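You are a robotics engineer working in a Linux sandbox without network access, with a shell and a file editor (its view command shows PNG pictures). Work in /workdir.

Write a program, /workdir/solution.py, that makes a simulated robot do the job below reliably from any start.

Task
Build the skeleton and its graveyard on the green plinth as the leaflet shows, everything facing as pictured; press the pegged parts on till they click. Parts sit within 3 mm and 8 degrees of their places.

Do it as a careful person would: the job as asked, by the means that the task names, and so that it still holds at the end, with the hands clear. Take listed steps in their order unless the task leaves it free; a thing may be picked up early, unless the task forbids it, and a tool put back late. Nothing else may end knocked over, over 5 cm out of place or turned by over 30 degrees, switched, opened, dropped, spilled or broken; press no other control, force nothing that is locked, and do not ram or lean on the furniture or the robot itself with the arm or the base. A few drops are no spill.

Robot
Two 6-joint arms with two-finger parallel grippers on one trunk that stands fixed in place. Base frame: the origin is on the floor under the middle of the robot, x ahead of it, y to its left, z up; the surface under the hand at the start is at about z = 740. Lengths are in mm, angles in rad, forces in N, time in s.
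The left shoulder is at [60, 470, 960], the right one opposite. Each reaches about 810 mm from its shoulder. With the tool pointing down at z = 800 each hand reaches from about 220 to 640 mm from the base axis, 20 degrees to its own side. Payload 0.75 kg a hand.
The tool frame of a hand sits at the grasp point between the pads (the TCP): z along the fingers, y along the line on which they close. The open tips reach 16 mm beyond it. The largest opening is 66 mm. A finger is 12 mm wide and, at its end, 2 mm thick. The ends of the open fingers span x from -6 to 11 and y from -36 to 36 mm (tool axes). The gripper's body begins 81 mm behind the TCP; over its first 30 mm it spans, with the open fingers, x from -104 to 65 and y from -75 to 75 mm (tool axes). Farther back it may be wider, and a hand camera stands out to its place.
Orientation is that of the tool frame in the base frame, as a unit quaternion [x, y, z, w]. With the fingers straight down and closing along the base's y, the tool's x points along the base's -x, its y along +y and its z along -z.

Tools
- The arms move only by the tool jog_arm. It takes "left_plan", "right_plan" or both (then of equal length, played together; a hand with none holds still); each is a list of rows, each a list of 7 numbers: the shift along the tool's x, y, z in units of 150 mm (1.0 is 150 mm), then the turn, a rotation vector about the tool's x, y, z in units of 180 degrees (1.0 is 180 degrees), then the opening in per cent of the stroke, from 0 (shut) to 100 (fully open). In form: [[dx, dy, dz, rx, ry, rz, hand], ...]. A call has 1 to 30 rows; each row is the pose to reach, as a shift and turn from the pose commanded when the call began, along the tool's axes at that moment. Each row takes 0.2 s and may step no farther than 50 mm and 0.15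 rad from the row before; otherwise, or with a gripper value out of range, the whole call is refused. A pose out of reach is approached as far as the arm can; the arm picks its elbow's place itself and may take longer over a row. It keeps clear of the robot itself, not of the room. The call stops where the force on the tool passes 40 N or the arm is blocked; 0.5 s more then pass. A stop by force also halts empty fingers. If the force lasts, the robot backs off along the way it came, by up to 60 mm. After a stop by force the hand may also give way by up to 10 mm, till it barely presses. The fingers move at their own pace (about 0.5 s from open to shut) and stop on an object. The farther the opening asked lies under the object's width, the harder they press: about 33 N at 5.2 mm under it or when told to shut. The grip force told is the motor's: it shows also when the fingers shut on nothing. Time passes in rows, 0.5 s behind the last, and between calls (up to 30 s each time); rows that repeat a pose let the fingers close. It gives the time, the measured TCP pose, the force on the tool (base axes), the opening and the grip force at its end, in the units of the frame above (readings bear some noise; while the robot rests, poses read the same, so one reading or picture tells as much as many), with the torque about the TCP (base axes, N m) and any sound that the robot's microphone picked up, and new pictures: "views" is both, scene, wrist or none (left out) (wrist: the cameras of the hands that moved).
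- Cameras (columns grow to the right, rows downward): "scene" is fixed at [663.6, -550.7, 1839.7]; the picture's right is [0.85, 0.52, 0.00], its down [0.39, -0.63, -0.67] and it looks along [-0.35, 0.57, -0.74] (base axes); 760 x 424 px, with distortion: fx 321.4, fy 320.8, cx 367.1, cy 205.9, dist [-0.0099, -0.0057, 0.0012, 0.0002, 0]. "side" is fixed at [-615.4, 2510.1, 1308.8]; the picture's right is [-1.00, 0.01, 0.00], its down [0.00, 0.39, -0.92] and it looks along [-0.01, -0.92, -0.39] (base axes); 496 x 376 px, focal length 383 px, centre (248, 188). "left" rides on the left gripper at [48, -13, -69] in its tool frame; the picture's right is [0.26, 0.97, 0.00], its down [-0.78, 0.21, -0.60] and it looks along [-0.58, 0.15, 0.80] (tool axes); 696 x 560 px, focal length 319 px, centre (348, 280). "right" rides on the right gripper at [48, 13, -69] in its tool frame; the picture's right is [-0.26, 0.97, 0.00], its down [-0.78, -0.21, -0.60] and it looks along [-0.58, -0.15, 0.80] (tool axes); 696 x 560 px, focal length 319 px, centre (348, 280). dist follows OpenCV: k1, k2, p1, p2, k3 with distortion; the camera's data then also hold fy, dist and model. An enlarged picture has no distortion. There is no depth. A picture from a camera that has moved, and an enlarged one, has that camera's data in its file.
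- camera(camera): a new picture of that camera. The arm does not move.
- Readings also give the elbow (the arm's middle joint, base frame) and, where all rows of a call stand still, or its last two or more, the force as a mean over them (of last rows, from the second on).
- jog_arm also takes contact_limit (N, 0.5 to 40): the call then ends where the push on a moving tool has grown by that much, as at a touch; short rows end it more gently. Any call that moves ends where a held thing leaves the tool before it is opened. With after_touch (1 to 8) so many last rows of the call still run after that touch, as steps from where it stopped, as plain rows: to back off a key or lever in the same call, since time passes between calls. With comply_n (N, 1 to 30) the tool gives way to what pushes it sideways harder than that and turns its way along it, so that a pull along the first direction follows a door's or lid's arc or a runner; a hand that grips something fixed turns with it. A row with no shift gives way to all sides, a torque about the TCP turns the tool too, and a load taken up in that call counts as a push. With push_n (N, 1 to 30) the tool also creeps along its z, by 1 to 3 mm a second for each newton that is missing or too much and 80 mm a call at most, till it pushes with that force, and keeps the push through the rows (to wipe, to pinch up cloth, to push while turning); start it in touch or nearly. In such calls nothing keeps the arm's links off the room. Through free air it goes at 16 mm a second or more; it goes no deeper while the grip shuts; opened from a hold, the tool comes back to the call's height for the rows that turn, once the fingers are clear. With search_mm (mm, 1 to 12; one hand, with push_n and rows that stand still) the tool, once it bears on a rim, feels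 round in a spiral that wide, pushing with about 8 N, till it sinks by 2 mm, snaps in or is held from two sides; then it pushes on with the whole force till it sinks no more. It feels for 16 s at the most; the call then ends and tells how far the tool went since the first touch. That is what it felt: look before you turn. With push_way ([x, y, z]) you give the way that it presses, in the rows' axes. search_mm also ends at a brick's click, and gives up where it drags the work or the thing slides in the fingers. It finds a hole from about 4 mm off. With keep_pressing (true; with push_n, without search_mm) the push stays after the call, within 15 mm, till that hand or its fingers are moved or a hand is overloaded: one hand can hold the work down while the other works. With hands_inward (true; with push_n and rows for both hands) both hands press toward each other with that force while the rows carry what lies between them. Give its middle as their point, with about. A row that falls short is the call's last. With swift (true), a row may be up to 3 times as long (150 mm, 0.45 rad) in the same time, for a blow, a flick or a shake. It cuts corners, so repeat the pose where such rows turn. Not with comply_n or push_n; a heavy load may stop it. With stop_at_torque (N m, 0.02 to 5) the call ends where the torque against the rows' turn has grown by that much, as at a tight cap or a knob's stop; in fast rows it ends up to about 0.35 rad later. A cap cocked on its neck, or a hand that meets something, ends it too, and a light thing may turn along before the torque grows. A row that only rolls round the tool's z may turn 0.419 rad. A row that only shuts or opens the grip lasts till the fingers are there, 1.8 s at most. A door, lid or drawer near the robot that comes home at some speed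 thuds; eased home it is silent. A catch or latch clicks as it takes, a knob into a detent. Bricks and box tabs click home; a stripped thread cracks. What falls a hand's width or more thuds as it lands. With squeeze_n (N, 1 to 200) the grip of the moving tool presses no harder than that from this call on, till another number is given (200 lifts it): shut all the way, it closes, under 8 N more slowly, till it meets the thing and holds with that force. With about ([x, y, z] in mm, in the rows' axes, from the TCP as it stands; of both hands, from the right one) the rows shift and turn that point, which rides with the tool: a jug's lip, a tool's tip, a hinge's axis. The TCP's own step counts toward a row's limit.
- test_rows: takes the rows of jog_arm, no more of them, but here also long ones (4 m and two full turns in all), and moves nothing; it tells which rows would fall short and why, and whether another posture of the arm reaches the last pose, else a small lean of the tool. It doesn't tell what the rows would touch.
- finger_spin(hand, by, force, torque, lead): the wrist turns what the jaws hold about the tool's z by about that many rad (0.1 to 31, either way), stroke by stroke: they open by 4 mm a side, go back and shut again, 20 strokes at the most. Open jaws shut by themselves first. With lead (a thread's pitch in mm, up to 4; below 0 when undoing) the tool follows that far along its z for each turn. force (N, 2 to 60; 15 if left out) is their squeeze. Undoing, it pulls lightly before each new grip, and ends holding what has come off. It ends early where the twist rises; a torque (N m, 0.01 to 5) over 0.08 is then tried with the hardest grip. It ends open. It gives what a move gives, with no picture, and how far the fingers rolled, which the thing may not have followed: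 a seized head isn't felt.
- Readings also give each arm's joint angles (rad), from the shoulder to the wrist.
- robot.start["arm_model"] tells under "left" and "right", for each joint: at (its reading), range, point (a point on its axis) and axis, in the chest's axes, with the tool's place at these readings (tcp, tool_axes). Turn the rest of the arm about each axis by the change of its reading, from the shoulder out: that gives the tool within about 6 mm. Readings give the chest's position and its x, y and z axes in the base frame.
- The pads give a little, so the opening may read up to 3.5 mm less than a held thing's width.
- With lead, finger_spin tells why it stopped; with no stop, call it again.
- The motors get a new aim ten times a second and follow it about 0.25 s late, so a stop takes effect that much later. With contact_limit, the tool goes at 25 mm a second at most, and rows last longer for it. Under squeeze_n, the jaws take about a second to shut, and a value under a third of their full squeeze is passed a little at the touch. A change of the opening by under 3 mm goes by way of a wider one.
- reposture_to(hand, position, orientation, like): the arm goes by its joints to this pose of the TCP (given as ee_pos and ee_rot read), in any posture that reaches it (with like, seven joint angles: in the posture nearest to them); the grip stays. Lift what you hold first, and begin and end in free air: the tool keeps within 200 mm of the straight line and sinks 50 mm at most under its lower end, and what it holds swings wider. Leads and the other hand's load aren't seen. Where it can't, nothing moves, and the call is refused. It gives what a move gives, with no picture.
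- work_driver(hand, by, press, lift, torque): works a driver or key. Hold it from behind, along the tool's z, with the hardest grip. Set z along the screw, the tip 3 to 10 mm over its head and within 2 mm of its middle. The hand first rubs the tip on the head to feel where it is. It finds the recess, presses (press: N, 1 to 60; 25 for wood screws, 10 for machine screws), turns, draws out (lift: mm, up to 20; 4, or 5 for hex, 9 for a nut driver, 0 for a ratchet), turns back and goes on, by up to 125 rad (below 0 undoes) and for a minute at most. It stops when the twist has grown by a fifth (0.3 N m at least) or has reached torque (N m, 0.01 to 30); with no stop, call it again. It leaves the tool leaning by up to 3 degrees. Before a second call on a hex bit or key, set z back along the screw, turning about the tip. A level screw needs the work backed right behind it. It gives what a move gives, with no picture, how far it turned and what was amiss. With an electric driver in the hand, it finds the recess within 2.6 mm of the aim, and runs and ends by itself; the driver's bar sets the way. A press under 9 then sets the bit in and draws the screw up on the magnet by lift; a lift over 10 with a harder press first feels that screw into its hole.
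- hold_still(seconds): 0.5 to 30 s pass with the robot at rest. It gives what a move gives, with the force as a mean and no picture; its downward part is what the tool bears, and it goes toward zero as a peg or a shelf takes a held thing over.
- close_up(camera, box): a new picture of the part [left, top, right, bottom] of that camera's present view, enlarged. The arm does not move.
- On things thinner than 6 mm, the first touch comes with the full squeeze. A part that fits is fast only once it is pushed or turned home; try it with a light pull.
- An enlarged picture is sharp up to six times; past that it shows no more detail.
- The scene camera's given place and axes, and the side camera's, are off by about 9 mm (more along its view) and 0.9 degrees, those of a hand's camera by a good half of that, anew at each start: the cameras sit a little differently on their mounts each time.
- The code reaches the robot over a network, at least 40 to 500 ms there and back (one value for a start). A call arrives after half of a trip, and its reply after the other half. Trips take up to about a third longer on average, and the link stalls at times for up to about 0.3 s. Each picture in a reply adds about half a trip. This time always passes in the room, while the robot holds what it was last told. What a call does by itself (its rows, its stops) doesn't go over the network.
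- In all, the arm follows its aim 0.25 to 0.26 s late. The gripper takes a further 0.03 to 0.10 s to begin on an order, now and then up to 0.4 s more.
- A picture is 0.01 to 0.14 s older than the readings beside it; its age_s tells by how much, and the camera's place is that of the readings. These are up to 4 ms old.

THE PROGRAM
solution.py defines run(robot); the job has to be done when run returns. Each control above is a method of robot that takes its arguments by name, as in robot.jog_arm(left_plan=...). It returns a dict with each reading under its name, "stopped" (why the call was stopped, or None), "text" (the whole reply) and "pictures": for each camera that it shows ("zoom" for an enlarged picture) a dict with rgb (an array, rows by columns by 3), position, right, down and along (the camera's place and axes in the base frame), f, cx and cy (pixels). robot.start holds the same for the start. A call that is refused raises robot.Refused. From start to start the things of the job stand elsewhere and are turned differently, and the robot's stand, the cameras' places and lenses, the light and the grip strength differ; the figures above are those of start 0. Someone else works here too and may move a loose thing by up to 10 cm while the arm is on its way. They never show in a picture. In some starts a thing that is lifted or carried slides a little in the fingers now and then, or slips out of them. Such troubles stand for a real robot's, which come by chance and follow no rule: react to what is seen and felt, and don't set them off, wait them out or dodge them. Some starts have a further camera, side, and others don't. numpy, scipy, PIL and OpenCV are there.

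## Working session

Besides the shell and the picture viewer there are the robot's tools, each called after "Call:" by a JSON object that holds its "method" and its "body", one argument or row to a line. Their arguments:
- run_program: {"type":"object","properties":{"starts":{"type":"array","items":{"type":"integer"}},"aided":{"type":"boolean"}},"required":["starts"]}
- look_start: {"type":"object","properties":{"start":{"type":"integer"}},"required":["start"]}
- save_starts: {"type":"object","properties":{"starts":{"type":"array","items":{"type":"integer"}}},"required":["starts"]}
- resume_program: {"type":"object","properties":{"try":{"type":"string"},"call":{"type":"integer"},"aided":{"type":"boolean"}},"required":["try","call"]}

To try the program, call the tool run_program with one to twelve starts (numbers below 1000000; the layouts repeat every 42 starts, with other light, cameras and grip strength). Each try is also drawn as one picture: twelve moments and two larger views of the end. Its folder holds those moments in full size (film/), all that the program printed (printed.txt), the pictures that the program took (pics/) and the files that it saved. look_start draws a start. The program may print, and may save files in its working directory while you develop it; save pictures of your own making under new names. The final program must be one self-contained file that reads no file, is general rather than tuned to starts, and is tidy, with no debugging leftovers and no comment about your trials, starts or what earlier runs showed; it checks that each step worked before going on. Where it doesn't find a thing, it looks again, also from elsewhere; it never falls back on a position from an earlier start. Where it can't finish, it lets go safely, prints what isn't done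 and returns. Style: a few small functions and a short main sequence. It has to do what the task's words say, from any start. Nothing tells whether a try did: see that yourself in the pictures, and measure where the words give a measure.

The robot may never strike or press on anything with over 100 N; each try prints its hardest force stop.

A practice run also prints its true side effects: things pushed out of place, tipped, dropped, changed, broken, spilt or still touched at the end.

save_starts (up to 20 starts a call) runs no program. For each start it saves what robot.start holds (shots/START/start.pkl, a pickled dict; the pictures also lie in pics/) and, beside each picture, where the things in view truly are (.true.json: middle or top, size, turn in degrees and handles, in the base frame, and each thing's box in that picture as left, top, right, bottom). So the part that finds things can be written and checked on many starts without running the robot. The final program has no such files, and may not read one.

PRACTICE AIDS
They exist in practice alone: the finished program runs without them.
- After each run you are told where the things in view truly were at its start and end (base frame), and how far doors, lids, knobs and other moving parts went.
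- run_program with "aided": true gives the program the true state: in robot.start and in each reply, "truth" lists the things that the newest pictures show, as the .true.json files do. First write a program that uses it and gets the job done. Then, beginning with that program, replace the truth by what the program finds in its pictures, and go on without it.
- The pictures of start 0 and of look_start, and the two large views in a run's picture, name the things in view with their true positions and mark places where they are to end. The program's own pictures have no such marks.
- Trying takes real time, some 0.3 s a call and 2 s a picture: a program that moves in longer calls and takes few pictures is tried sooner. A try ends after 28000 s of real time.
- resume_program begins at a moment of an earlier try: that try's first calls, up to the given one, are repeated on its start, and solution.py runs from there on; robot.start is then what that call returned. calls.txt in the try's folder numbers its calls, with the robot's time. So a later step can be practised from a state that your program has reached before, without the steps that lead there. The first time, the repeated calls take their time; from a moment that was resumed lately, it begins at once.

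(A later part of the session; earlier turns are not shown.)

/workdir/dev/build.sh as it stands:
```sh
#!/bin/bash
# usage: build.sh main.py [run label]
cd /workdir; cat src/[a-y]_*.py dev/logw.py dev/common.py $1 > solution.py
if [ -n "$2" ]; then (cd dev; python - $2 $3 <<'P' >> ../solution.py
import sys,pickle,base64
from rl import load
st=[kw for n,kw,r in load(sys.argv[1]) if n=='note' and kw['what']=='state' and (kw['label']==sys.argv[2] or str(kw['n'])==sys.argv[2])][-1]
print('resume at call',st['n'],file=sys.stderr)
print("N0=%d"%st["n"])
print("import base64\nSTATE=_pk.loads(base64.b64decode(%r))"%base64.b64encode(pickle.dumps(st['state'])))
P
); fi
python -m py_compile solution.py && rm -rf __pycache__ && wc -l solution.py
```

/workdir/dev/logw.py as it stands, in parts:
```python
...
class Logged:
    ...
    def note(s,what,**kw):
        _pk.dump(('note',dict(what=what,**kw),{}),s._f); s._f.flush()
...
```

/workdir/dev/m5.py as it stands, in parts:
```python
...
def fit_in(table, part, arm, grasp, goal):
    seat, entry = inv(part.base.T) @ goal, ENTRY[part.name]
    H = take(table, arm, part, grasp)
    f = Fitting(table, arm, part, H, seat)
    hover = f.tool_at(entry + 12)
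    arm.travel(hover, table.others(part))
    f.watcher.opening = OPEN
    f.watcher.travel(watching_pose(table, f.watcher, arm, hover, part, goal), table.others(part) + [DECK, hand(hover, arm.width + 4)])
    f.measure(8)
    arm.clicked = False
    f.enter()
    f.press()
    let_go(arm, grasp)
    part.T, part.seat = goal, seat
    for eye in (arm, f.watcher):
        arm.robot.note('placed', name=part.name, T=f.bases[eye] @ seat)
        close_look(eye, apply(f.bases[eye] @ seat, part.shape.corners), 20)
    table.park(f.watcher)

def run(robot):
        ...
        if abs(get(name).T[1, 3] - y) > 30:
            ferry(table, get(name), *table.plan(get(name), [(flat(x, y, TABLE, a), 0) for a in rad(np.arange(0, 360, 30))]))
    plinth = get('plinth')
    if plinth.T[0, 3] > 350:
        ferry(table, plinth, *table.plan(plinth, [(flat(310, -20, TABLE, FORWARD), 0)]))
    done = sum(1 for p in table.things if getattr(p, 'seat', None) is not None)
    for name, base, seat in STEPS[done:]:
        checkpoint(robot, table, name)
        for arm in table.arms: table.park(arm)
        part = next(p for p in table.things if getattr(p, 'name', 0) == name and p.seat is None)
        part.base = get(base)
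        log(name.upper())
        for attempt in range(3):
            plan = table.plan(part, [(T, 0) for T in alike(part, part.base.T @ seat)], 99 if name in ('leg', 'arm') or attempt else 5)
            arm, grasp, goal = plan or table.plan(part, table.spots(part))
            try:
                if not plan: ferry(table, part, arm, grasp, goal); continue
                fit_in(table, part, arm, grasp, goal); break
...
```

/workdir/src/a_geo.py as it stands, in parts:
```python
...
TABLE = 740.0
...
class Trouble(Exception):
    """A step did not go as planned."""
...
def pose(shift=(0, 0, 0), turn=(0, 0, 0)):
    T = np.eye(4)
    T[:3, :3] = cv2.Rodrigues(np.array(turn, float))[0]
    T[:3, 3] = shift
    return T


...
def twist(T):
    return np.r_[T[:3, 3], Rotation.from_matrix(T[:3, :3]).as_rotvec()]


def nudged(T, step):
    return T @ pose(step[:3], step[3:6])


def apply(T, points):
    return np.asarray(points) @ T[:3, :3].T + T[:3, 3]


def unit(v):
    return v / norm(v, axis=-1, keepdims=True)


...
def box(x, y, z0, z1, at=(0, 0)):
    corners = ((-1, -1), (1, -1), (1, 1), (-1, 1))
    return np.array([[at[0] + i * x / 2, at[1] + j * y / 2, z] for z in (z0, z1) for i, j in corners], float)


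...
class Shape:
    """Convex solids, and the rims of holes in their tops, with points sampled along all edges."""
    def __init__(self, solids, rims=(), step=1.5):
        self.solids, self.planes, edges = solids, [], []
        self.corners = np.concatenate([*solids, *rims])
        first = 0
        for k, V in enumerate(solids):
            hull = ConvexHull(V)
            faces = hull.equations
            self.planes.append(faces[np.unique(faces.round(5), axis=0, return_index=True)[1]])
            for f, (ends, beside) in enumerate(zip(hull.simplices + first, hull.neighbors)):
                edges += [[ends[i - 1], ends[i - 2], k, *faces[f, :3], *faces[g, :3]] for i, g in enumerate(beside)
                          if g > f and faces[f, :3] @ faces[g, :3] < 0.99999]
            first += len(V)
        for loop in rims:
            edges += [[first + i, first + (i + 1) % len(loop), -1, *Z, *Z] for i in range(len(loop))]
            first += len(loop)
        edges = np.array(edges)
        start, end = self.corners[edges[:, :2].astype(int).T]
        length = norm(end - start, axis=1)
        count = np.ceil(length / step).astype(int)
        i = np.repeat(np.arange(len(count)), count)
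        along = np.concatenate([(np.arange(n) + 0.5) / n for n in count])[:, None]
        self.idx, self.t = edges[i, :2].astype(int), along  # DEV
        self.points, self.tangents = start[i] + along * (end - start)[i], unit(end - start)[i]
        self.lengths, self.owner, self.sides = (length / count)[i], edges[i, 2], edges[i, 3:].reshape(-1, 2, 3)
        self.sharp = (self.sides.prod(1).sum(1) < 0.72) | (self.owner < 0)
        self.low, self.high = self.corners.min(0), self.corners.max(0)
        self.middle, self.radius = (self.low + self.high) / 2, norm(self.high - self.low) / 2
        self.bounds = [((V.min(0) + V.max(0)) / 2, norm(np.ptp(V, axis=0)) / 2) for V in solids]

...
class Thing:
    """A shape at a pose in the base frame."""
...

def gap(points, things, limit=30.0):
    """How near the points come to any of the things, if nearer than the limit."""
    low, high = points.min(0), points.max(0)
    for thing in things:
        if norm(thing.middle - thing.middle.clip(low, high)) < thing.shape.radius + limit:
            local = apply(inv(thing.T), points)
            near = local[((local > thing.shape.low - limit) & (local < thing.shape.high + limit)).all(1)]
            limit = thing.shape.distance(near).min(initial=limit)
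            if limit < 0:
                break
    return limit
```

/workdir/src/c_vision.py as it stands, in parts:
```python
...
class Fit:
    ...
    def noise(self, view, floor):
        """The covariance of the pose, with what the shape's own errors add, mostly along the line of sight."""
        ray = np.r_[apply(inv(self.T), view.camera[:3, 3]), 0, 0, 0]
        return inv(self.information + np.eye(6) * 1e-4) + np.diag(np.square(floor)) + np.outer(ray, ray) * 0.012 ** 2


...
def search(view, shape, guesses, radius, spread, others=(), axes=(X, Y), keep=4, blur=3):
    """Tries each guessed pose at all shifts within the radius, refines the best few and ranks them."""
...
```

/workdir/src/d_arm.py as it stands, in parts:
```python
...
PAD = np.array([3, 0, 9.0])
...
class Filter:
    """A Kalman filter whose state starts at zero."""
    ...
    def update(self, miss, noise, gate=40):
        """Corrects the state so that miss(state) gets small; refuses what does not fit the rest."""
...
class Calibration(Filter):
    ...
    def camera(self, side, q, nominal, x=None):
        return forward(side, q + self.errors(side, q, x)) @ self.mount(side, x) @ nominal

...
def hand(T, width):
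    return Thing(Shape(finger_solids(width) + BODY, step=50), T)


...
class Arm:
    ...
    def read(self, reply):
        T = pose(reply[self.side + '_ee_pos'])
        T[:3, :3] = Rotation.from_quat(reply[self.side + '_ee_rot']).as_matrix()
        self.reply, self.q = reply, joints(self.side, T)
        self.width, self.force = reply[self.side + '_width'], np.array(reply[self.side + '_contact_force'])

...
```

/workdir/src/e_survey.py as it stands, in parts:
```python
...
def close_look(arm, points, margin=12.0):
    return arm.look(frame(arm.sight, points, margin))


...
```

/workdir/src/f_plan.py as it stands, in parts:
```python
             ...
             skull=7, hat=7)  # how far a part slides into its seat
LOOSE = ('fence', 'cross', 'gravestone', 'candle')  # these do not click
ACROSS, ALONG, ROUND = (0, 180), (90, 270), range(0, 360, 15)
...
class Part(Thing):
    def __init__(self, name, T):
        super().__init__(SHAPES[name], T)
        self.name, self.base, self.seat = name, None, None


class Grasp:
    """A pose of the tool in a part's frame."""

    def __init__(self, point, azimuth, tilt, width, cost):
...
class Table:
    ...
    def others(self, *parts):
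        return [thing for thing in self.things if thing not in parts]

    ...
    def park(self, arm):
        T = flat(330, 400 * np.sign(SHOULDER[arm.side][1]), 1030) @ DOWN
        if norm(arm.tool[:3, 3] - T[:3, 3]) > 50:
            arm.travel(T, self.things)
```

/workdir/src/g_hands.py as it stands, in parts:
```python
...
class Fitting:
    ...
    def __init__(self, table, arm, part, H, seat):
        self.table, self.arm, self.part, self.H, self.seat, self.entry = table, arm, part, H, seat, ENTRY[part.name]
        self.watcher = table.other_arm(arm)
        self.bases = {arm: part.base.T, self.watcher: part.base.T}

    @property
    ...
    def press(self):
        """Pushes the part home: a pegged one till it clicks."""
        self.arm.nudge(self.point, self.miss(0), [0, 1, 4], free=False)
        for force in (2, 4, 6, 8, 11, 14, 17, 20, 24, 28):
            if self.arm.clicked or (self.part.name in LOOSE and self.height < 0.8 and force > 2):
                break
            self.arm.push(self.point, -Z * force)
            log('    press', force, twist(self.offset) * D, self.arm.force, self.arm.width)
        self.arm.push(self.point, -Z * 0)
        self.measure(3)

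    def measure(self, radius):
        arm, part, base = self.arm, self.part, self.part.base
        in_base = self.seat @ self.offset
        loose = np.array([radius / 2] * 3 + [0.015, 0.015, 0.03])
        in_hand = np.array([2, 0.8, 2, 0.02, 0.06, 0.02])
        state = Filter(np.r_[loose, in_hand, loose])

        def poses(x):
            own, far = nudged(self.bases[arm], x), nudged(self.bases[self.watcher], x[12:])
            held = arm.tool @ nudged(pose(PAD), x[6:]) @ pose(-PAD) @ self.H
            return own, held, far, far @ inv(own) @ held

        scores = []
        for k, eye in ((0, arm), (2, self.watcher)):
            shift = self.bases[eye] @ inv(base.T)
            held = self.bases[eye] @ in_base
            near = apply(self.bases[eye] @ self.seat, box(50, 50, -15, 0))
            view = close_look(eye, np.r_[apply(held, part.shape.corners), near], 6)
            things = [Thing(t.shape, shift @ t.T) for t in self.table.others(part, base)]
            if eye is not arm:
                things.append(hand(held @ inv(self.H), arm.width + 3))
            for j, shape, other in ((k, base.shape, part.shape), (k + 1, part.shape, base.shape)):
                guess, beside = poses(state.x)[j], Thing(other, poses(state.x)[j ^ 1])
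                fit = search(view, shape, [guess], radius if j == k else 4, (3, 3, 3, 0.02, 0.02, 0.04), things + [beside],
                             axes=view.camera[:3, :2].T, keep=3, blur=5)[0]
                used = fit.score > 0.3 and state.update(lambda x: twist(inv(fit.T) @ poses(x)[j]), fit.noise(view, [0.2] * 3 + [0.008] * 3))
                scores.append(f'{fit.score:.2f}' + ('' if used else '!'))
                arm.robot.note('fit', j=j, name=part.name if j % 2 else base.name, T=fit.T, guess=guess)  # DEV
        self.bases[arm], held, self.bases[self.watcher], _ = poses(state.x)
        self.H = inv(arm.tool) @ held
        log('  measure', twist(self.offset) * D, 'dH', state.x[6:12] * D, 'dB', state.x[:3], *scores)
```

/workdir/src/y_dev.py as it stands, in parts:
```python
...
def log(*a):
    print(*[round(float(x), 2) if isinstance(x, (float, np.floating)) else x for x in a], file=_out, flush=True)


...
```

```bash
cd /workdir; cut -c1-150 runs/028*/out.txt | grep -v refused | head -130
```

```text
CHECKPOINT pelvis 639
PELVIS
  plan pelvis left cost 0.25 tilt 0 w 18 goal [334.9 -20.8  -1.6] [-0.5 -0.7  1.4 -0.   0.9  2.6] [-1.1 -0.4  0.7 -0.   1.3  0.5]
  locate pelvis 0.58 [-5.6  1.5  0.1 -0.6  0.4 -0.6]
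  locate pelvis 0.57 [ 0.3 -0.3 -0.1 -0.1  0.2 -0.1]
  width 17.9 18 [ 0.4  0.  -0.1]
  watch 0.11 270 [ 0.   1.  -0.3] [ 0.2 -0.8  1.9  1.5  1.3 -1. ]
  measure [-4.3  1.4 18.4  0.4  0.7  0.3] dH [-1.7  1.  -0.7 -0.9 -0.1  0.9] dB [ 2.3 -1.3  0. ] 0.80 0.59 0.82 0.60
    aimed 4 [ 1.2  0.2 12. ] 0.45
  measure [ 0.7  0.  11.5  0.4  0.1  0. ] dH [ 0.6 -0.4  0.6 -0.1  0.2  0.1] dB [-0.2 -0.2 -0.1] 0.81 0.62 0.83 0.58
    aimed 3 [0.2 0.2 9.8] 0.41
    dip 0 [-0.2 -0.1  5.6]
  measure [-0.5 -0.2  5.6  0.3  0.3  0.2] dH [-0.   0.1 -0.2 -0.   0.1 -0.2] dB [0.3 0.2 0.1] 0.81 0.62 0.82 0.59
      | heard: snap
    press 2 [-1.3 -0.2 -0.4  0.3  0.5  0.2] [-3.6  5.6  1.6] 17.7
  measure [-0.3  0.  -0.7  0.4  0.2  0.2] dH [ 0.1  0.2  0.4 -0.1 -0.3 -0.1] dB [-1.  -0.1 -0.1] 0.80 0.64 0.82 0.61
CHECKPOINT leg 688
LEG
  plan leg left cost 3.42 tilt 0 w 8 goal [313.9  -5.8   3.1] [-0.6 -0.6  1.1 -0.   1.1  2.5] [-1.1 -0.6  0.9 -0.   1.2  2.1]
  locate leg 0.49 [-4.8  2.   2.1  0.   0.2 -0.8]
  locate leg 0.55 [-2.4 -0.6  2.4 -0.2 -0.2  0.3]
  width 6.9 8 [ 0.6  0.  -0.6]
  watch 0.18 270 [ 0.   1.  -0.3] [ 0.3 -0.9  1.9  1.4  1.2 -1.5]
  measure [ 1.2 -2.1 16.9 -0.8 -0.1  1.3] dH [-0.4  1.3  0.7  0.5 -0.2 -0.4] dB [ 1.8 -1.1  2.1] 0.69 0.69 0.60 0.55
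    aimed 3 [-0.4  1.5 12. ] 0.49
  measure [ 1.   0.7  9.9 -0.2 -0.1  0.8] dH [-1.2 -0.6  1.7  0.5 -0.2 -0.1] dB [0.  0.1 0.4] 0.75 0.66 0.83 0.53
    aimed 2 [-0.8  0.9 10. ] 0.56
    dip 0 [ 0.2 -1.   4.8]
  measure [ 0.1 -0.4  5.3 -0.5 -0.4  0.5] dH [-0.   0.2  0.5 -0.  -0.3  0.4] dB [-0.5 -0.2 -1. ] 0.71 0.69 0.85 0.55
    press 2 [-0.4 -0.3 -0.  -0.6 -0.5  0.5] [-1.7  0.6  4.1] 6.9
    press 4 [-0.5 -0.8 -0.2 -0.8 -0.4  0.4] [ 0.8 -1.2  8. ] 6.9
    press 6 [-0.7 -0.8 -0.1 -0.9 -0.2  0.2] [ 0.9 -1.3 10.2] 6.9
    press 8 [-0.7 -0.8 -0.2 -1.  -0.2  0.1] [-2.6  2.2 12.1] 6.9
    press 11 [-0.6 -0.8 -0.2 -1.1  0.  -0.1] [ 0.7 -2.1 15. ] 6.9
    press 14 [-0.8 -0.9 -0.2 -1.3  0.5 -0.3] [ 2.2 -7.6 16.7] 6.9
    press 17 [-0.9 -1.3 -0.4 -1.8  0.9 -0.6] [-3.1  2.3 18.2] 6.9
    press 20 [-1.3 -1.5 -0.7 -2.1  1.6 -1.1] [-2.1  2.5 21.4] 6.9
    press 24 [-1.5 -1.5 -1.2 -2.4  2.2 -1.6] [ 1.9 -4.8 25.4] 6.9
    press 28 [-1.4 -1.6 -2.4 -2.4  2.2 -1.6] [-2.1  1.2 26.2] 6.9
  measure [-2.1  0.3 -1.3 -2.   2.8 -1.4] dH [ 0.9  0.6  0.3 -0.1  1.  -0.5] dB [-1.1 -0.2 -1. ] 0.78 0.62 0.84 0.38!
CHECKPOINT leg 741
LEG
  plan leg left cost 3.42 tilt 0 w 8 goal [313.9 -35.8   3.1] [-0.7 -0.5  0.9 -0.   1.2  2.5] [-1.1 -0.5  0.7 -0.   1.3  2. ]
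  locate leg 0.51 [-4.2  1.9  2.5  0.1  0.2 -0.8]
  locate leg 0.55 [-3.  -0.4  2.5 -0.2 -0.2  0.2]
  width 6.9 8 [-0.4  0.  -0.6]
  watch 0.18 270 [ 0.   1.  -0.3] [ 0.2 -0.8  2.   1.4  1.4 -1.1]
  measure [-1.6 -2.  17.5  0.2  0.  -0.1] dH [ 1.1  0.7  0.2 -0.4  0.6  0.8] dB [-0.3 -0.4  1.1] 0.56 0.33 0.77 0.26!
    aimed 0 [-0.6  0.6 10.2] 0.25
  measure [-1.9 -0.6 10.8 -0.1  0.6  0.3] dH [-0.2 -0.7 -0.2  0.2  0.2  0.1] dB [ 0.7 -1.6 -0.4] 0.73 0.47 0.70 0.29!
    aimed 6 [-0.   0.8 11.4] 1.05
    dip 0 [-0.  -0.2  4.7]
  measure [ 0.1 -0.2 -0.2  0.3 -0.4  0.9] dH [-2.4  0.4  3.  -0.5 -1.4 -1. ] dB [ 0.3 -2.8  2. ] 0.63 0.71 0.67 0.61
    press 2 [-0.5  1.1 -0.3  0.5 -0.3  0.9] [-1.3  4.4  3.7] 6.9
    press 4 [-0.6  1.2 -0.4  0.6 -0.2  0.9] [-1.9  3.1  7.8] 6.9
    press 6 [-0.8  1.2 -0.5  0.4  0.   0.8] [ 1.3 -2.2 12.2] 6.9
    press 8 [-0.8  1.  -0.6  0.3  0.1  0.7] [-2.   4.3 11.8] 6.9
    press 11 [-1.   0.9 -0.8  0.2  0.5  0.4] [ 0.4 -1.9 15.3] 6.9
    press 14 [-1.2  0.9 -1.   0.2  0.7  0.2] [ 2.2 -3.4 19.2] 6.9
    press 17 [-1.5  0.4 -1.1 -0.1  1.4 -0. ] [-3.3  5.2 20. ] 6.9
    press 20 [-1.7  0.5 -1.3 -0.2  1.8 -0.5] [ 2.2 -5.6 23.5] 6.9
    press 24 [-1.8  0.1 -3.4 -0.2  2.1 -0.5] [ 4.3 -8.8 25.8] 6.9
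    press 28 [-1.9  0.2 -4.6 -0.4  2.6 -0.8] [ 1.  -4.5 27.4] 6.9
  measure [ 0.   0.1  0.3  0.1 -0.1 -0.4] dH [-0.9  0.5 -3.  -0.5 -3.1 -0.3] dB [-0.3 -1.5 -2. ] 0.63 0.76 0.78 0.62
CHECKPOINT backbone 800
BACKBONE
  plan backbone left cost 0.0 tilt 0 w 20 goal [334.9 -20.8  -1.6] [-0.7 -0.9  1.8 -0.   0.7  1.6] [-1.1 -0.5  0.7 -0.   1.4  0.5]
  locate backbone 0.54 [-4.4  2.9 -0.9 -0.1  0.6 -0.6]
  locate backbone 0.49 [-0.7 -0.2 -0.4 -0.   0.6 -0.1]
  width 17.9 20 [ 0.6  0.  -0.2]
  watch 0.1 270 [ 0.   1.  -0.3] [ 0.2 -0.8  1.9  1.4  1.4 -1. ]
  measure [-3.3  4.1 17.1 -0.2  0.6  0.8] dH [-0.7  1.3 -0.9 -0.4  0.  -0. ] dB [ 1.1 -5.7 -0.5] 0.64 0.57 0.61 0.34
    aimed 1 [-0.1  0.3  6.4] 0.34
  measure [-0.6 -0.2  6.  -0.3 -0.6  0.7] dH [ 0.8 -0.7  0.3  0.3  0.  -0.3] dB [-0.5 -0.3  0.2] 0.59 0.58 0.70 0.34
    aimed 5 [0.3 0.5 5.6] 0.76
    dip 0 [-1.  -0.2  4.9]
    dip 2 [-1.  -0.2  4.5]
  measure [-0.5  0.1  4.4 -0.4 -0.6  0.9] dH [-0.5  0.3 -0.2 -0.   0.1 -0.1] dB [-0.1  0.   0.3] 0.65 0.60 0.68 0.36
      | heard: snap
    press 2 [-0.1  0.3 -0.6 -0.1 -0.4  0.8] [ 1.8 -5.3  4.3] 17.9
  measure [-0.3 -0.2 -0.4 -0.4 -0.2  0.8] dH [ 0.   0.   0.1  0.1 -0.   0.1] dB [-2.   0.1 -0.3] 0.66 0.54 0.68 0.38
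CHECKPOINT ribcage 852
RIBCAGE
  plan ribcage left cost 0.0 tilt 0 w 33 goal [334.9 -20.8   1.6] [-0.9 -0.9  1.7  0.   0.7 -0.9] [-1.1 -0.5  0.7  0.   1.4 -2.6]
  locate ribcage 0.67 [ 0.4  1.5 -1.2  0.1  0.  -0.2]
  locate ribcage 0.66 [ 0.3  0.1 -0.2 -0.1 -0.2  0. ]
  width 30.8 33 [-0.2  0.   0. ]
  watch 0.2 270 [ 1.   0.  -0.3] [ 1.8 -1.   1.7 -1.2  1.3  2.8]
  measure [-8.9  2.4 14.6 -0.1 -0.4 -0.2] dH [ 1.4 -0.3 -0.8  0.2  0.   0.2] dB [-8.6  0.7  3.2] 0.45 0.60 0.47 0.26!
    aimed 1 [-0.6  0.  10.2] 0.4
  measure [-2.   0.8  9.2  0.3 -0.3  0.1] dH [-0.2  0.5  0.5 -0.1 -0.3  0.1] dB [-1.7  0.2  0.5] 0.44 0.61 0.44 0.22!
    aimed 1 [-0.5 -0.5  8.4] 0.38
    dip 0 [ 0.1 -0.   7.1]
    dip 2 [2.  0.7 4.5]
  measure [ 5.1  0.5 11.1  0.9 -0.5 -0.1] dH [ 0.  -0.2 -1.2  0.1 -0.2 -0.2] dB [ 2.5  0.3 -5.4] 0.42 0.61 0.42 0.31
    aimed 4 [-0.5 -0.8  8.9] 0.54
  measure [ 2.5 -1.4  8.7  0.5  1.3 -0.9] dH [-1.   0.1  1.5 -0.1 -0.6  0.2] dB [ 1.1 -0.5 -1.4] 0.39 0.59 0.44 0.34
    aimed 2 [-0.1  0.2  9. ] 0.59
    dip 0 [0.6 0.5 8.9]
    dip 2 [0.6 0.5 8.8]
    dip 3 [0.5 0.5 8.8]
  measure [-4.   0.5  7.7  0.4  2.2 -1.2] dH [ 0.6  0.1  0.1 -0.1  0.8 -0.1] dB [-3.4 -0.3  1. ] 0.48 0.60 0.47 0.41!
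    aimed 1 [-1.  -0.2 10.6] 0.47
  measure [-2.   0.2 10.1 -0.2  0.5 -0.1] dH [-0.  -0.   0.2  0.   0.1 -0. ] dB [-1.   0.5  0.3] 0.37 0.60 0.47 0.32!
    aimed 4 [ 0.1 -0.7 10.8] 0.76
    dip 0 [ 1.1 -0.1  7.1]
    dip 2 [ 0.7 -0.4  7.1]
    dip 3 [ 0.7 -0.5  7.1]
  measure [ 2.  -1.   8.4  0.5  0.  -0.3] dH [-0.3  0.1  0.1  0.2 -0.6  0.1] dB [ 0.1 -0.2 -1.6] 0.33 0.60 0.44 0.30
    aimed 1 [-0.  -0.1  8.9] 0.36
  measure [-1.8  0.1  8.8  0.3  1.2 -0.5] dH [ 0.2  0.2 -0.3 -0.2  0.8 -0. ] dB [-1.2 -0.   0.4] 0.35 0.60 0.45 0.34!
    aimed 4 [-1.  -0.6  8.7] 0.78
    dip 0 [-0.7 -0.4  8.4]
    dip 2 [-1.  -0.7  8.3]
    dip 3 [-1.2 -0.7  8.3]
  measure [ 2.4 -1.6  9.1  0.3  1.5 -0.5] dH [-0.2 -0.3  0.2  0.1  0.2 -0. ] dB [ 3.4 -0.6 -1. ] 0.24! 0.60 0.48 0.31
    aimed 2 [-0.3 -0.3 10.6] 0.35
  measure [-2.8  0.4  9.9 -0.3  0.4 -0. ] dH [ 0.1 -0.1 -0.  -0.   0.2  0.1] dB [-2.2  0.7  0.7] 0.39 0.59 0.50 0.42!
    aimed 3 [-0.2 -0.3 11.3] 0.54
    dip 0 [-0.7 -0.6  8.7]
    dip 2 [-0.9 -0.8  8.8]
    dip 3 [-1.4 -0.9  8.8]
  measure [-3.5 -0.5  8.3  0.   0.   0.6] dH [-0.   0.2 -0.2  0.   0.3  0.1] dB [-1.9  0.2  0.7] 0.34 0.58 0.48 0.30!
    aimed 4 [-0.4 -0.5  9. ] 0.23
  measure [-2.7 -0.2  8.3  0.4 -0.4  0.9] dH [-0.   0.2 -0.1 -0.2  0.2 -0. ] dB [-2.1  0.1  0.8] 0.35 0.60 0.47 0.29!
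    aimed 2 [ 0.2 -0.2  8.6] 0.46
    dip 0 [ 0.4 -0.   2.1]
  measure [-1.4  0.4  1.5  1.  -1.4  1.1] dH [-0.1 -0.  -0.  -0.   0.1  0. ] dB [-1.8  0.4  0.7] 0.37 0.58 0.41 0.25!
    press 2 [-0.8  0.5  0.3  1.1 -1.6  1.1] [-5.3  8.1  1.6] 30.8
    press 4 [-1.1  0.1 -0.1  1.  -1.4  1.1] [ 2.7 -5.3  9.9] 30.8
```

```bash
cd /workdir; cut -c1-130 runs/028*/out.txt | grep -v "refused\|aimed\|dip\|press" | sed -n '62,200p' | grep -v "^  measure" | head -40; cd dev; rm -f /tmp/m.png; python fits.py 28 0
```

```text
CHECKPOINT arm 974
ARM
  plan arm left cost 10.07 tilt 10 w 8 goal [334.9 -54.8  -0. ] [-0.7 -0.3  0.5 -0.1  1.5 -0.7] [-1.1 -0.4  0.4  0.2  1.5  2. ]
  locate arm 0.41 [-2.8  0.6  0.3  0.8 -0.2 -0. ]
  locate arm 0.41 [ 0.3  0.   0.2  0.6 -0.  -0.7]
  width 6.9 8 [ 0.3  0.  -0.4]
  watch -0.01 210 [-0.2  0.9 -0.3] [ 0.3 -0.7  1.7  1.5  1.5  0.1]
CHECKPOINT arm 1031
ARM
  plan arm left cost 4.68 tilt 5 w 8 goal [334.9  13.2  -0. ] [-0.8 -0.4  0.7  0.1  1.2  2.3] [-1.  -0.6  0.8 -0.1  1.5 -1. ]
  locate arm 0.46 [-2.6  2.2  0.1  0.1 -0.4 -0.7]
  locate arm 0.43 [-0.5 -0.4  0.4 -0.2 -0.   0. ]
  width 6.9 8 [-0.3  0.   0.2]
  watch -0.14 210 [-0.7  0.7 -0.3] [ 0.4 -0.4  0.9  1.3  1.8  1. ]
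CHECKPOINT skull 1083
SKULL
  plan skull left cost 1.23 tilt 5 w 39 goal [334.9 -20.8   1.6] [-0.7 -0.8  1.6 -0.1  0.8 -2.2] [-1.1 -0.6  0.6  0.1  1.5  2. ]
  locate skull 0.51 [ 1.2 -1.3  2.4 -0.   0.4 -0.9]
  locate skull 0.48 [ 0.  -0.2 -0.8  0.3  0.   0.8]
  width 38.9 39 [-0.7  0.   0.5]
  watch 0.15 210 [-0.5  0.8 -0.3] [ 0.4 -0.5  1.1  1.3  1.7 -0.1]
CHECKPOINT hat 1138
HAT
  plan hat right cost 1.25 tilt -10 w 26 goal [334.9 -20.8   2.6] [ 0.8 -1.1  2.3  0.2  0.6 -2.6] [ 1.1 -0.7  0.7 -0.2  1.6  1.6]
  locate hat 0.58 [-0.8  0.7  0.9  0.  -0.4  0. ]
  locate hat 0.57 [-0.3  0.2 -0.7 -0.2 -0.6  0.9]
  width 25.1 26 [ 0.3  0.  -0.3]
  watch -0.02 210 [-0.7 -0.7 -0.3] [-0.5 -0.3  0.5 -1.4  1.9 -0.8]
[(0, 'pelvis'), (8, 'leg'), (24, 'backbone'), (32, 'ribcage'), (60, 'arm'), (76, 'skull'), (84, 'hat')] 92
```

```bash
cd /workdir/dev; rm -f /tmp/m.png; python fits.py 28 24 25 32 33 34 35 >/dev/null
```

```text
(no output)
```

View /tmp/m.png

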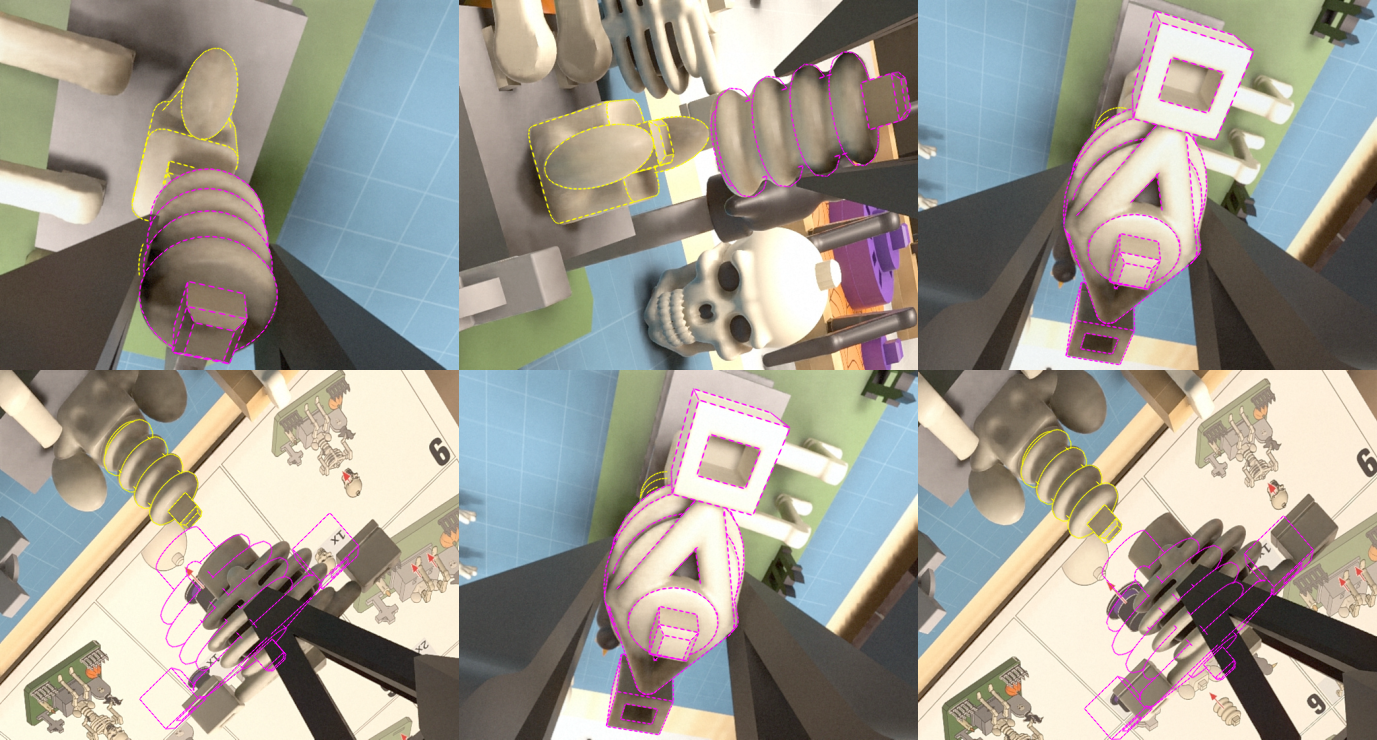

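```bash
cd /workdir/dev; rm -f /tmp/m.png; python fits.py 28 9 21 61 77 85 87 >/dev/null; cat fitm.py f3.py show.py parts.py
```

```text
from show import *
import re
def parse(src):
    """numbers written ~12.5 are free; ~a=12.5 names one and ~a reuses it"""
    names={}; vals=[]
    def sub(m):
        nm,val=m.group(1),m.group(2)
        if val is None: return f'p[{names[nm]}]'
        vals.append(float(val))
        if nm: names[nm]=len(vals)-1
        return f'p[{len(vals)-1}]'
    code=re.sub(r'~(?:([a-z]\w*)=?)?(-?\d+\.?\d*)?',sub,src); return code,np.array(vals)
def build(code,p):
    m=eval('('+code+')',{**globals(),'p':p}); return m if isinstance(m,tuple) else (m,[])
def bundle(src,views,Ts,reaches=(8,6,4,3,3,2),sig=(2.5,2.5,2.5,.015,.015,.015),psig=1.,step=1.,others=None):
    code,p=parse(src); p0=p.copy(); Ts=list(Ts); T0=list(Ts); sig=np.array(sig,float)
    verts=lambda m:np.concatenate([*m[0],*m[1]])
    for it,reach in enumerate(reaches):
        m=build(code,p); sh=Shape(*m,step=step); V0=verts(m)
        dV=np.stack([(verts(build(code,p+1e-5*e))-V0)/1e-5 for e in np.eye(len(p))],-1)
        A=np.eye(len(p))/psig**2; b=(p0-p)/psig**2; sc=[]
        for k,v in enumerate(views):
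            oth=others[k] if others else ()
            if it==0:
                f=search(v,sh,[Ts[k]],5,sig,oth,axes=v.camera[:3,:2].T,keep=2,blur=5)[0]; Ts[k]=T0[k]=f.T
            f=refine(v,sh,Ts[k],sig,oth,(reach,),T0[k]); Ts[k]=T=f.T; sc.append(f.score)
            if f.information is None: continue
            o=f.dev; i=o['i']; n=o['n']; S=inv(v.camera)@T; Pc=apply(S,sh.points[i]); e=((o['tgt']-v.project(Pc))*n).sum(1)
            g=v.f/Pc[:,2:]*np.c_[n,-(n*Pc[:,:2]).sum(1)/Pc[:,2]]@S[:3,:3]
            Jp=np.c_[g,np.cross(sh.points[i],g)]
            Jq=np.einsum('ni,nik->nk',g,dV[sh.idx[i,0]]*(1-sh.t[i,:,None])+dV[sh.idx[i,1]]*sh.t[i,:,None])
            s_=max(.8,reach*.5); W=o['w']/(1+(e/s_)**2)**2/s_**2*.2; Wp=np.diag(1/sig**2)
            Hpp=Jp.T@(Jp*W[:,None])+Wp; Hpq=Jp.T@(Jq*W[:,None]); K=np.linalg.solve(Hpp,Hpq)
            A+=Jq.T@(Jq*W[:,None])-Hpq.T@K; b+=Jq.T@(W*e)-K.T@(Jp.T@(W*e)-Wp@twist(inv(T0[k])@T))
        p=p+np.linalg.solve(A,b)
    k=iter(p); out=re.sub(r'~([a-z]\w*=)?(-?\d+\.?\d*)',lambda m:'~'+(m.group(1) or '')+'%.1f'%next(k),src)
    return out,Shape(*build(code,p),step=step),Ts,sc
def fitpart(name,src,origin,use=None,show=(0,1,2,3),gamma=1,files=('parts0.pkl',),k=5.5,**kw):
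    raw=getviews(name,files); raw=[v for i,v in enumerate(raw) if use is None or i in use]
    half=max(raw[0].size)*.62+6; size=int(2*half*k)
    views=[canon(v,v.T,[0,0,v.size[2]/2],half,size) for v in raw]
    for v in views: v.free[:4]=v.free[-4:]=v.free[:,:4]=v.free[:,-4:]=0
    out,sh,Ts,sc=bundle(src,views,[v.T@origin for v in raw],**kw)
    print(name,np.array(sc),'\n',out,'\n offset',np.mean([twist(inv(v.T)@T) for v,T in zip(raw,Ts)],0),'bbox',sh.corners.min(0),sh.corners.max(0))
    return [draw(cv2.resize(bgr(views[i],gamma),(380,380),interpolation=cv2.INTER_CUBIC),views[i],sh,Ts[i],k=380/size) for i in show]
from fitm import *
ims=[]
ims+=fitpart('pelvis',"[block(~20,~18.6,0,~h=17,r=3),peg(~8,~h,24),*mirrored(ball((~18.7,0,~16.7),(~7.8,~4.9,~10.2)),np.r_[ball((~17,0,~8.5),~3.5),ball((~8,0,~5),(4,~8,4.8))])]",flat(0,0,0),use=(0,1,3,4,5,6,7),show=(0,2,5,6))
ims+=fitpart('ribcage',"[drum(~r=9,~r,0,~h=44),peg(~8,~h,51),*mirrored(box(~15,~15,~28,~t=42,(~x=34,0))),*[rod((0,s*~11.5,~41),(u*~24,0,~39.5),~3) for s in (1,-1) for u in (1,-1)],*[rod((0,s*~13.5,~13),(0,s*~13,~39),~2.8) for s in (1,-1)],disc((~19,~14.5),~13,~e=2.3),disc((~23,~16),~20,~e),disc((~23.5,~16),~27,~e),disc((~21,~14.5),~34,~e)],mirrored(rim(~6.2,~10.2,~t,(~x,0)))",flat(0,0,0),show=(0,1,2,5))
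ims+=fitpart('grinning skull',"[drum(~r=9.5,~r,0,25),ball((0,~0.5,~41),(~19.3,~24,~19.5)),np.r_[drum(~p=4.5,~p,59,~64.7,n=12),ring(~3.2,66,n=12)],*mirrored(rod((~13.5,~-19.5,~36),(~2,~-22.5,~35),~2.6),rod((~15,~-19,~23.5),(~17.5,~-4,~24),~2.6),rod((~14,~-6,~20),(~13,~-8,~5),~2.3),rod((~13,~-8,~4),(~3,~-22,~3),~2.8)),ball((0,~-17,~13),(~10.5,~10,~11))]",flat(0,2,0),show=(0,3,4,6))
ims+=fitpart('raven',"[drum(~r=8,~r,0,~7),ball((~-1,0,~17),(~13,~7,~7),~45),ball((~-6.5,0,~29.3),~5.6),rod((~-12,0,~29),(~-18.5,0,~28.7),~1.9,0.4),rod((~6,0,~12),(~15.5,0,~9),~3.5,~1.7)]",flat(0,0,0),show=(0,1,4,6),gamma=.6)
mont(ims,cols=4,flip=False)
ims=fitpart('grinning pumpkin',"[*spun(ball((~8,0,~11.5),(~8.8,~8.3,~11.6)),8),drum(~2.4,~1.9,22,29),*mirrored(plate([(~3,~12),(0.1,~18.5)],8,(~6,~-13.3))),plate([(~9,~8),(~5,~3.5)],8,(0,~-13.3))]",flat(0,0,0),show=(0,1,3,7))
mont(ims,cols=4,flip=False,out='/tmp/m1.png')
from lib import *
def getviews(name,files=('parts0.pkl',)):
    out=[]
    for f in files:
        for d in pickle.load(open(f,'rb')).get(name,[]):
            v=View(d,d['camera']); v.free=d['free']; v.T=d['T']; v.size=d['size']; out.append(v)
    return out
if __name__=='__main__':
    ims=[]
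    for name in sys.argv[2:]:
        for v in getviews(name): ims.append(bgr(canon(v,v.T,[0,0,v.size[2]/2],max(v.size)*.66,380),float(sys.argv[1])))
    mont(ims,cols=4,flip=False)
from lib import *
Lg,cal,arms,V=replay(13)
P={}
for v in V:
    if v.note and v.note['what']=='part':
        v.maps={}; P.setdefault(v.note['thing']['name'],[]).append(v)
pickle.dump({k:[dict(rgb=v.rgb,f=v.f,cx=v.centre[0]+.5,cy=v.centre[1]+.5,camera=v.camera,free=v.free,T=v.note['T'],size=v.note['thing']['size']) for v in vs] for k,vs in P.items()},open('parts0.pkl','wb'))
```

View /tmp/m.png

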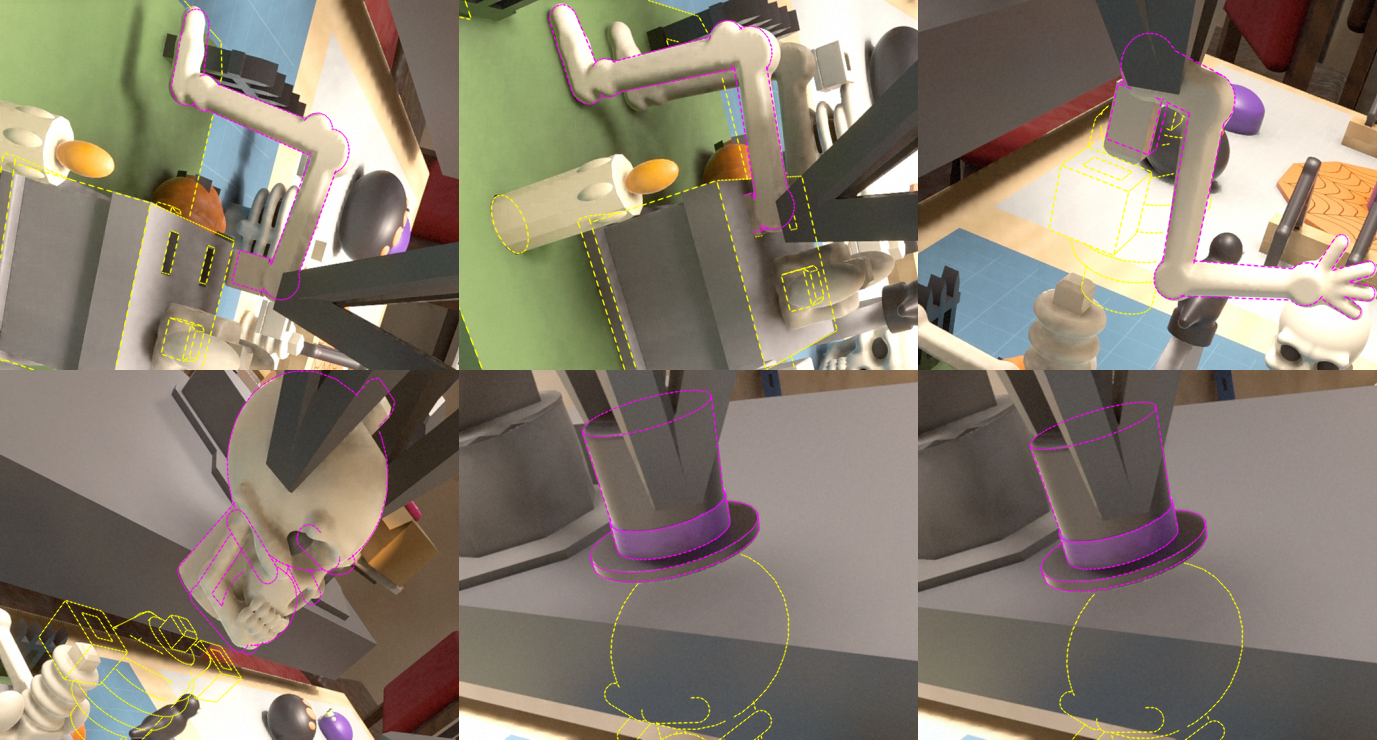

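```bash
cd /workdir; python - <<'E'
p='src/a_geo.py'; s=open(p).read()
s=s.replace("self.solids, self.planes, edges = solids, [], []","self.solids, self.rims, self.planes, edges = solids, rims, [], []")
s=s.replace("""            edges += [[first + i, first + (i + 1) % len(loop), -1, *Z, *Z] for i in range(len(loop))]""",
"""            out = unit(np.cross(loop, np.roll(loop, -1, axis=0)).sum(0))
            edges += [[first + i, first + (i + 1) % len(loop), -1, *out, *out] for i in range(len(loop))]""")
s=s.replace('''def gap(points''','''def joined(things, T):
    """The things as one shape, in the frame T."""
    solids, rims = ([apply(inv(T) @ thing.T, V) for thing in things for V in getattr(thing.shape, kind)] for kind in ('solids', 'rims'))
    return Shape(solids, rims, step=2.5)


def gap(points''')
open(p,'w').write(s)

p='src/g_hands.py'; s=open(p).read()
a=s.index("    def measure(self")
s=s[:a]+'''    def measure(self, radius):
        """Finds the seat and the held part in the pictures of both hands."""
        arm, part, base = self.arm, self.part, self.part.base
        loose = np.array([radius / 2] * 3 + [0.015, 0.015, 0.03])
        state = Filter(np.r_[loose, 2, 0.8, 2, 0.02, 0.06, 0.02, loose])

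        def poses(x):
            own, far = nudged(self.bases[arm], x), nudged(self.bases[self.watcher], x[12:])
            held = arm.tool @ nudged(pose(PAD), x[6:]) @ pose(-PAD) @ self.H
            return own, held, far, far @ inv(own) @ held

        def find(view, j, shape, radius, things, floor):
            guess = poses(state.x)[j]
            fit = search(view, shape, [guess], radius, (3, 3, 3, 0.02, 0.02, 0.04), things, axes=view.camera[:3, :2].T, keep=3, blur=5)[0]
            good = fit.score > 0.35 and fit.length * norm(guess[:3, 3] - view.camera[:3, 3]) / view.f > 25
            good = good and state.update(lambda x: twist(inv(fit.T) @ poses(x)[j]), fit.noise(view, [floor] * 3 + [0.008] * 3))
            scores.append(f'{fit.score:.2f}' + ('' if good else '!'))  # DEV
            if shape is not self.stack: arm.robot.note('fit', j=j, name=part.name if j % 2 else base.name, T=fit.T, guess=guess)  # DEV
            return good

        found = []
        scores = []  # DEV
        for j, eye in ((0, arm), (2, self.watcher)):
            seat, held = self.bases[eye] @ self.seat, poses(state.x)[j + 1]
            around = apply(seat, box(50, 50, -25, 0)) if j else apply(seat, box(70, 70, TABLE + 13 - seat[2, 3], 0))
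            view = close_look(eye, np.r_[apply(held, part.shape.corners), around], 6)
            shift = self.bases[eye] @ inv(base.T)
            things = [Thing(t.shape, shift @ t.T) for t in self.table.others(part, *part.below)]
            things += [hand(held @ inv(self.H), arm.width + 3)] * (eye is not arm)
            found.append(find(view, j, self.stack, radius, things + [Thing(part.shape, held)], 1))
            found[-1] |= find(view, j, base.shape, 1.5, things + [Thing(part.shape, poses(state.x)[j + 1])], 0.2)
            found.append(find(view, j + 1, part.shape, 4, things + [Thing(self.stack, poses(state.x)[j])], 0.2))
        self.bases[arm], held, self.bases[self.watcher], _ = poses(state.x)
        self.H = inv(arm.tool) @ held
        log('  measure', twist(self.offset) * D, 'dH', state.x[6:12] * D, 'dB', state.x[:3], state.x[12:15], *scores)
        if sum(found) < 3:
            raise Trouble(f'the {part.name} and its seat cannot be made out')
'''
s=s.replace("""        self.bases = {arm: part.base.T, self.watcher: part.base.T}
""","""        self.bases, self.stack = {arm: part.base.T, self.watcher: part.base.T}, joined(part.below, part.base.T)
""")
s=s.replace("for force in (2, 4, 6, 8, 11, 14, 17, 20, 24, 28):","for force in (2, 4, 6, 8, 11, 14, 17):")
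open(p,'w').write(s)
p='src/f_plan.py'; s=open(p).read()
s=s.replace("LOOSE = ('fence', 'cross', 'gravestone', 'candle')","LOOSE = ('fence', 'cross', 'gravestone', 'candle', 'leg', 'arm')")
s=s.replace("""        self.name, self.base, self.seat = name, None, None
""","""        self.name, self.base, self.seat = name, None, None

    @property
    def below(self):
        return [self.base, *self.base.below] if self.base else []
""")
open(p,'w').write(s)
p='dev/m5.py'; s=open(p).read()
s=s.replace("f.measure(8)","f.measure(12)")
s=s.replace("""    for arm in table.arms: table.park(arm)
""","""    for arm in table.arms: table.park(arm)
""")
s+="""    r = robot.camera(camera='scene')
    if 'truth' in r:
        for t in things(r): log(t)
"""
open(p,'w').write(s)
E
dev/build.sh dev/m5.py 28 ribcage; sed -n '850,854p' runs/028_start0/calls.txt
```

```text
1341 solution.py
850 1740.9 s close_up
851 1741.6 s test_rows
852 1747.7 s jog_arm
853 1748.2 s test_rows
854 1753.2 s jog_armresume at call 852
```

Call:
{"method": "resume_program", "body": {
  "try": "028_start0",
  "call": 852,
  "aided": true
}}

```text
start 0: the program ran to its end; ended at 2041 s after 136 calls; force stops 0; side effects: sk arm1 is still touched; picture: runs/029_start0/film.png
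truly, at the start (base frame, mm): graveyard plinth middle [421.0, -101.0, 771.0], turned -135.0 degrees; gravestone middle [486.0, -260.0, 776.0], turned -90.0 degrees; grave cross middle [486.0, -336.0, 779.0], turned -90.0 degrees; picket fence middle [431.0, -260.0, 766.0], turned -90.0 degrees; picket fence middle [431.0, -336.0, 766.0], turned -90.0 degrees; toy candle middle [388.0, -298.0, 770.0], turned -90.0 degrees; leg bone middle [464.0, 169.0, 767.0], turned 180.0 degrees; arm bone middle [465.0, 93.0, 768.0], turned 180.0 degrees; leg bone middle [464.0, 131.0, 767.0], turned 180.0 degrees; arm bone middle [465.0, 55.0, 768.0], turned 180.0 degrees; grinning pumpkin middle [220.0, -148.0, 755.0], turned 99.0 degrees; raven middle [233.0, -206.0, 757.0], turned 78.0 degrees; pelvis middle [472.0, 232.0, 753.0], turned 179.0 degrees; backbone middle [335.0, 226.0, 758.0], turned -136.0 degrees; ribcage middle [212.0, 63.0, 765.0], turned -77.0 degrees; grinning skull middle [354.0, 86.0, 773.0], turned -74.0 degrees
truly, at the end (base frame, mm): graveyard plinth middle [310.0, -19.0, 771.0], turned -90.0 degrees; gravestone middle [353.0, 47.0, 777.0], turned -90.0 degrees; grave cross middle [352.0, -86.0, 780.0], turned -90.0 degrees; picket fence middle [258.0, 47.0, 767.0], turned 90.0 degrees; picket fence middle [258.0, -85.0, 767.0], turned -90.0 degrees; toy candle middle [304.0, -85.0, 771.0], turned -91.0 degrees; leg bone middle [289.0, -3.0, 781.0], turned 178.0 degrees; arm bone middle [427.0, -59.0, 744.0], turned 27.0 degrees; leg bone middle [293.0, -38.0, 786.0], turned 178.0 degrees; arm bone middle [365.0, 15.0, 894.0], turned 0.0 degrees; grinning pumpkin middle [305.0, 47.0, 768.0], turned -94.0 degrees; raven middle [353.0, 44.0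, 822.0], turned -91.0 degrees; pelvis middle [336.0, -19.0, 807.0], turned -90.0 degrees; backbone middle [321.0, -38.0, 823.0], turned -44.0 degrees; ribcage middle [417.0, 43.0, 756.0], turned 1.0 degrees; grinning skull middle [382.0, 166.0, 773.0], turned 0.0 degrees
```

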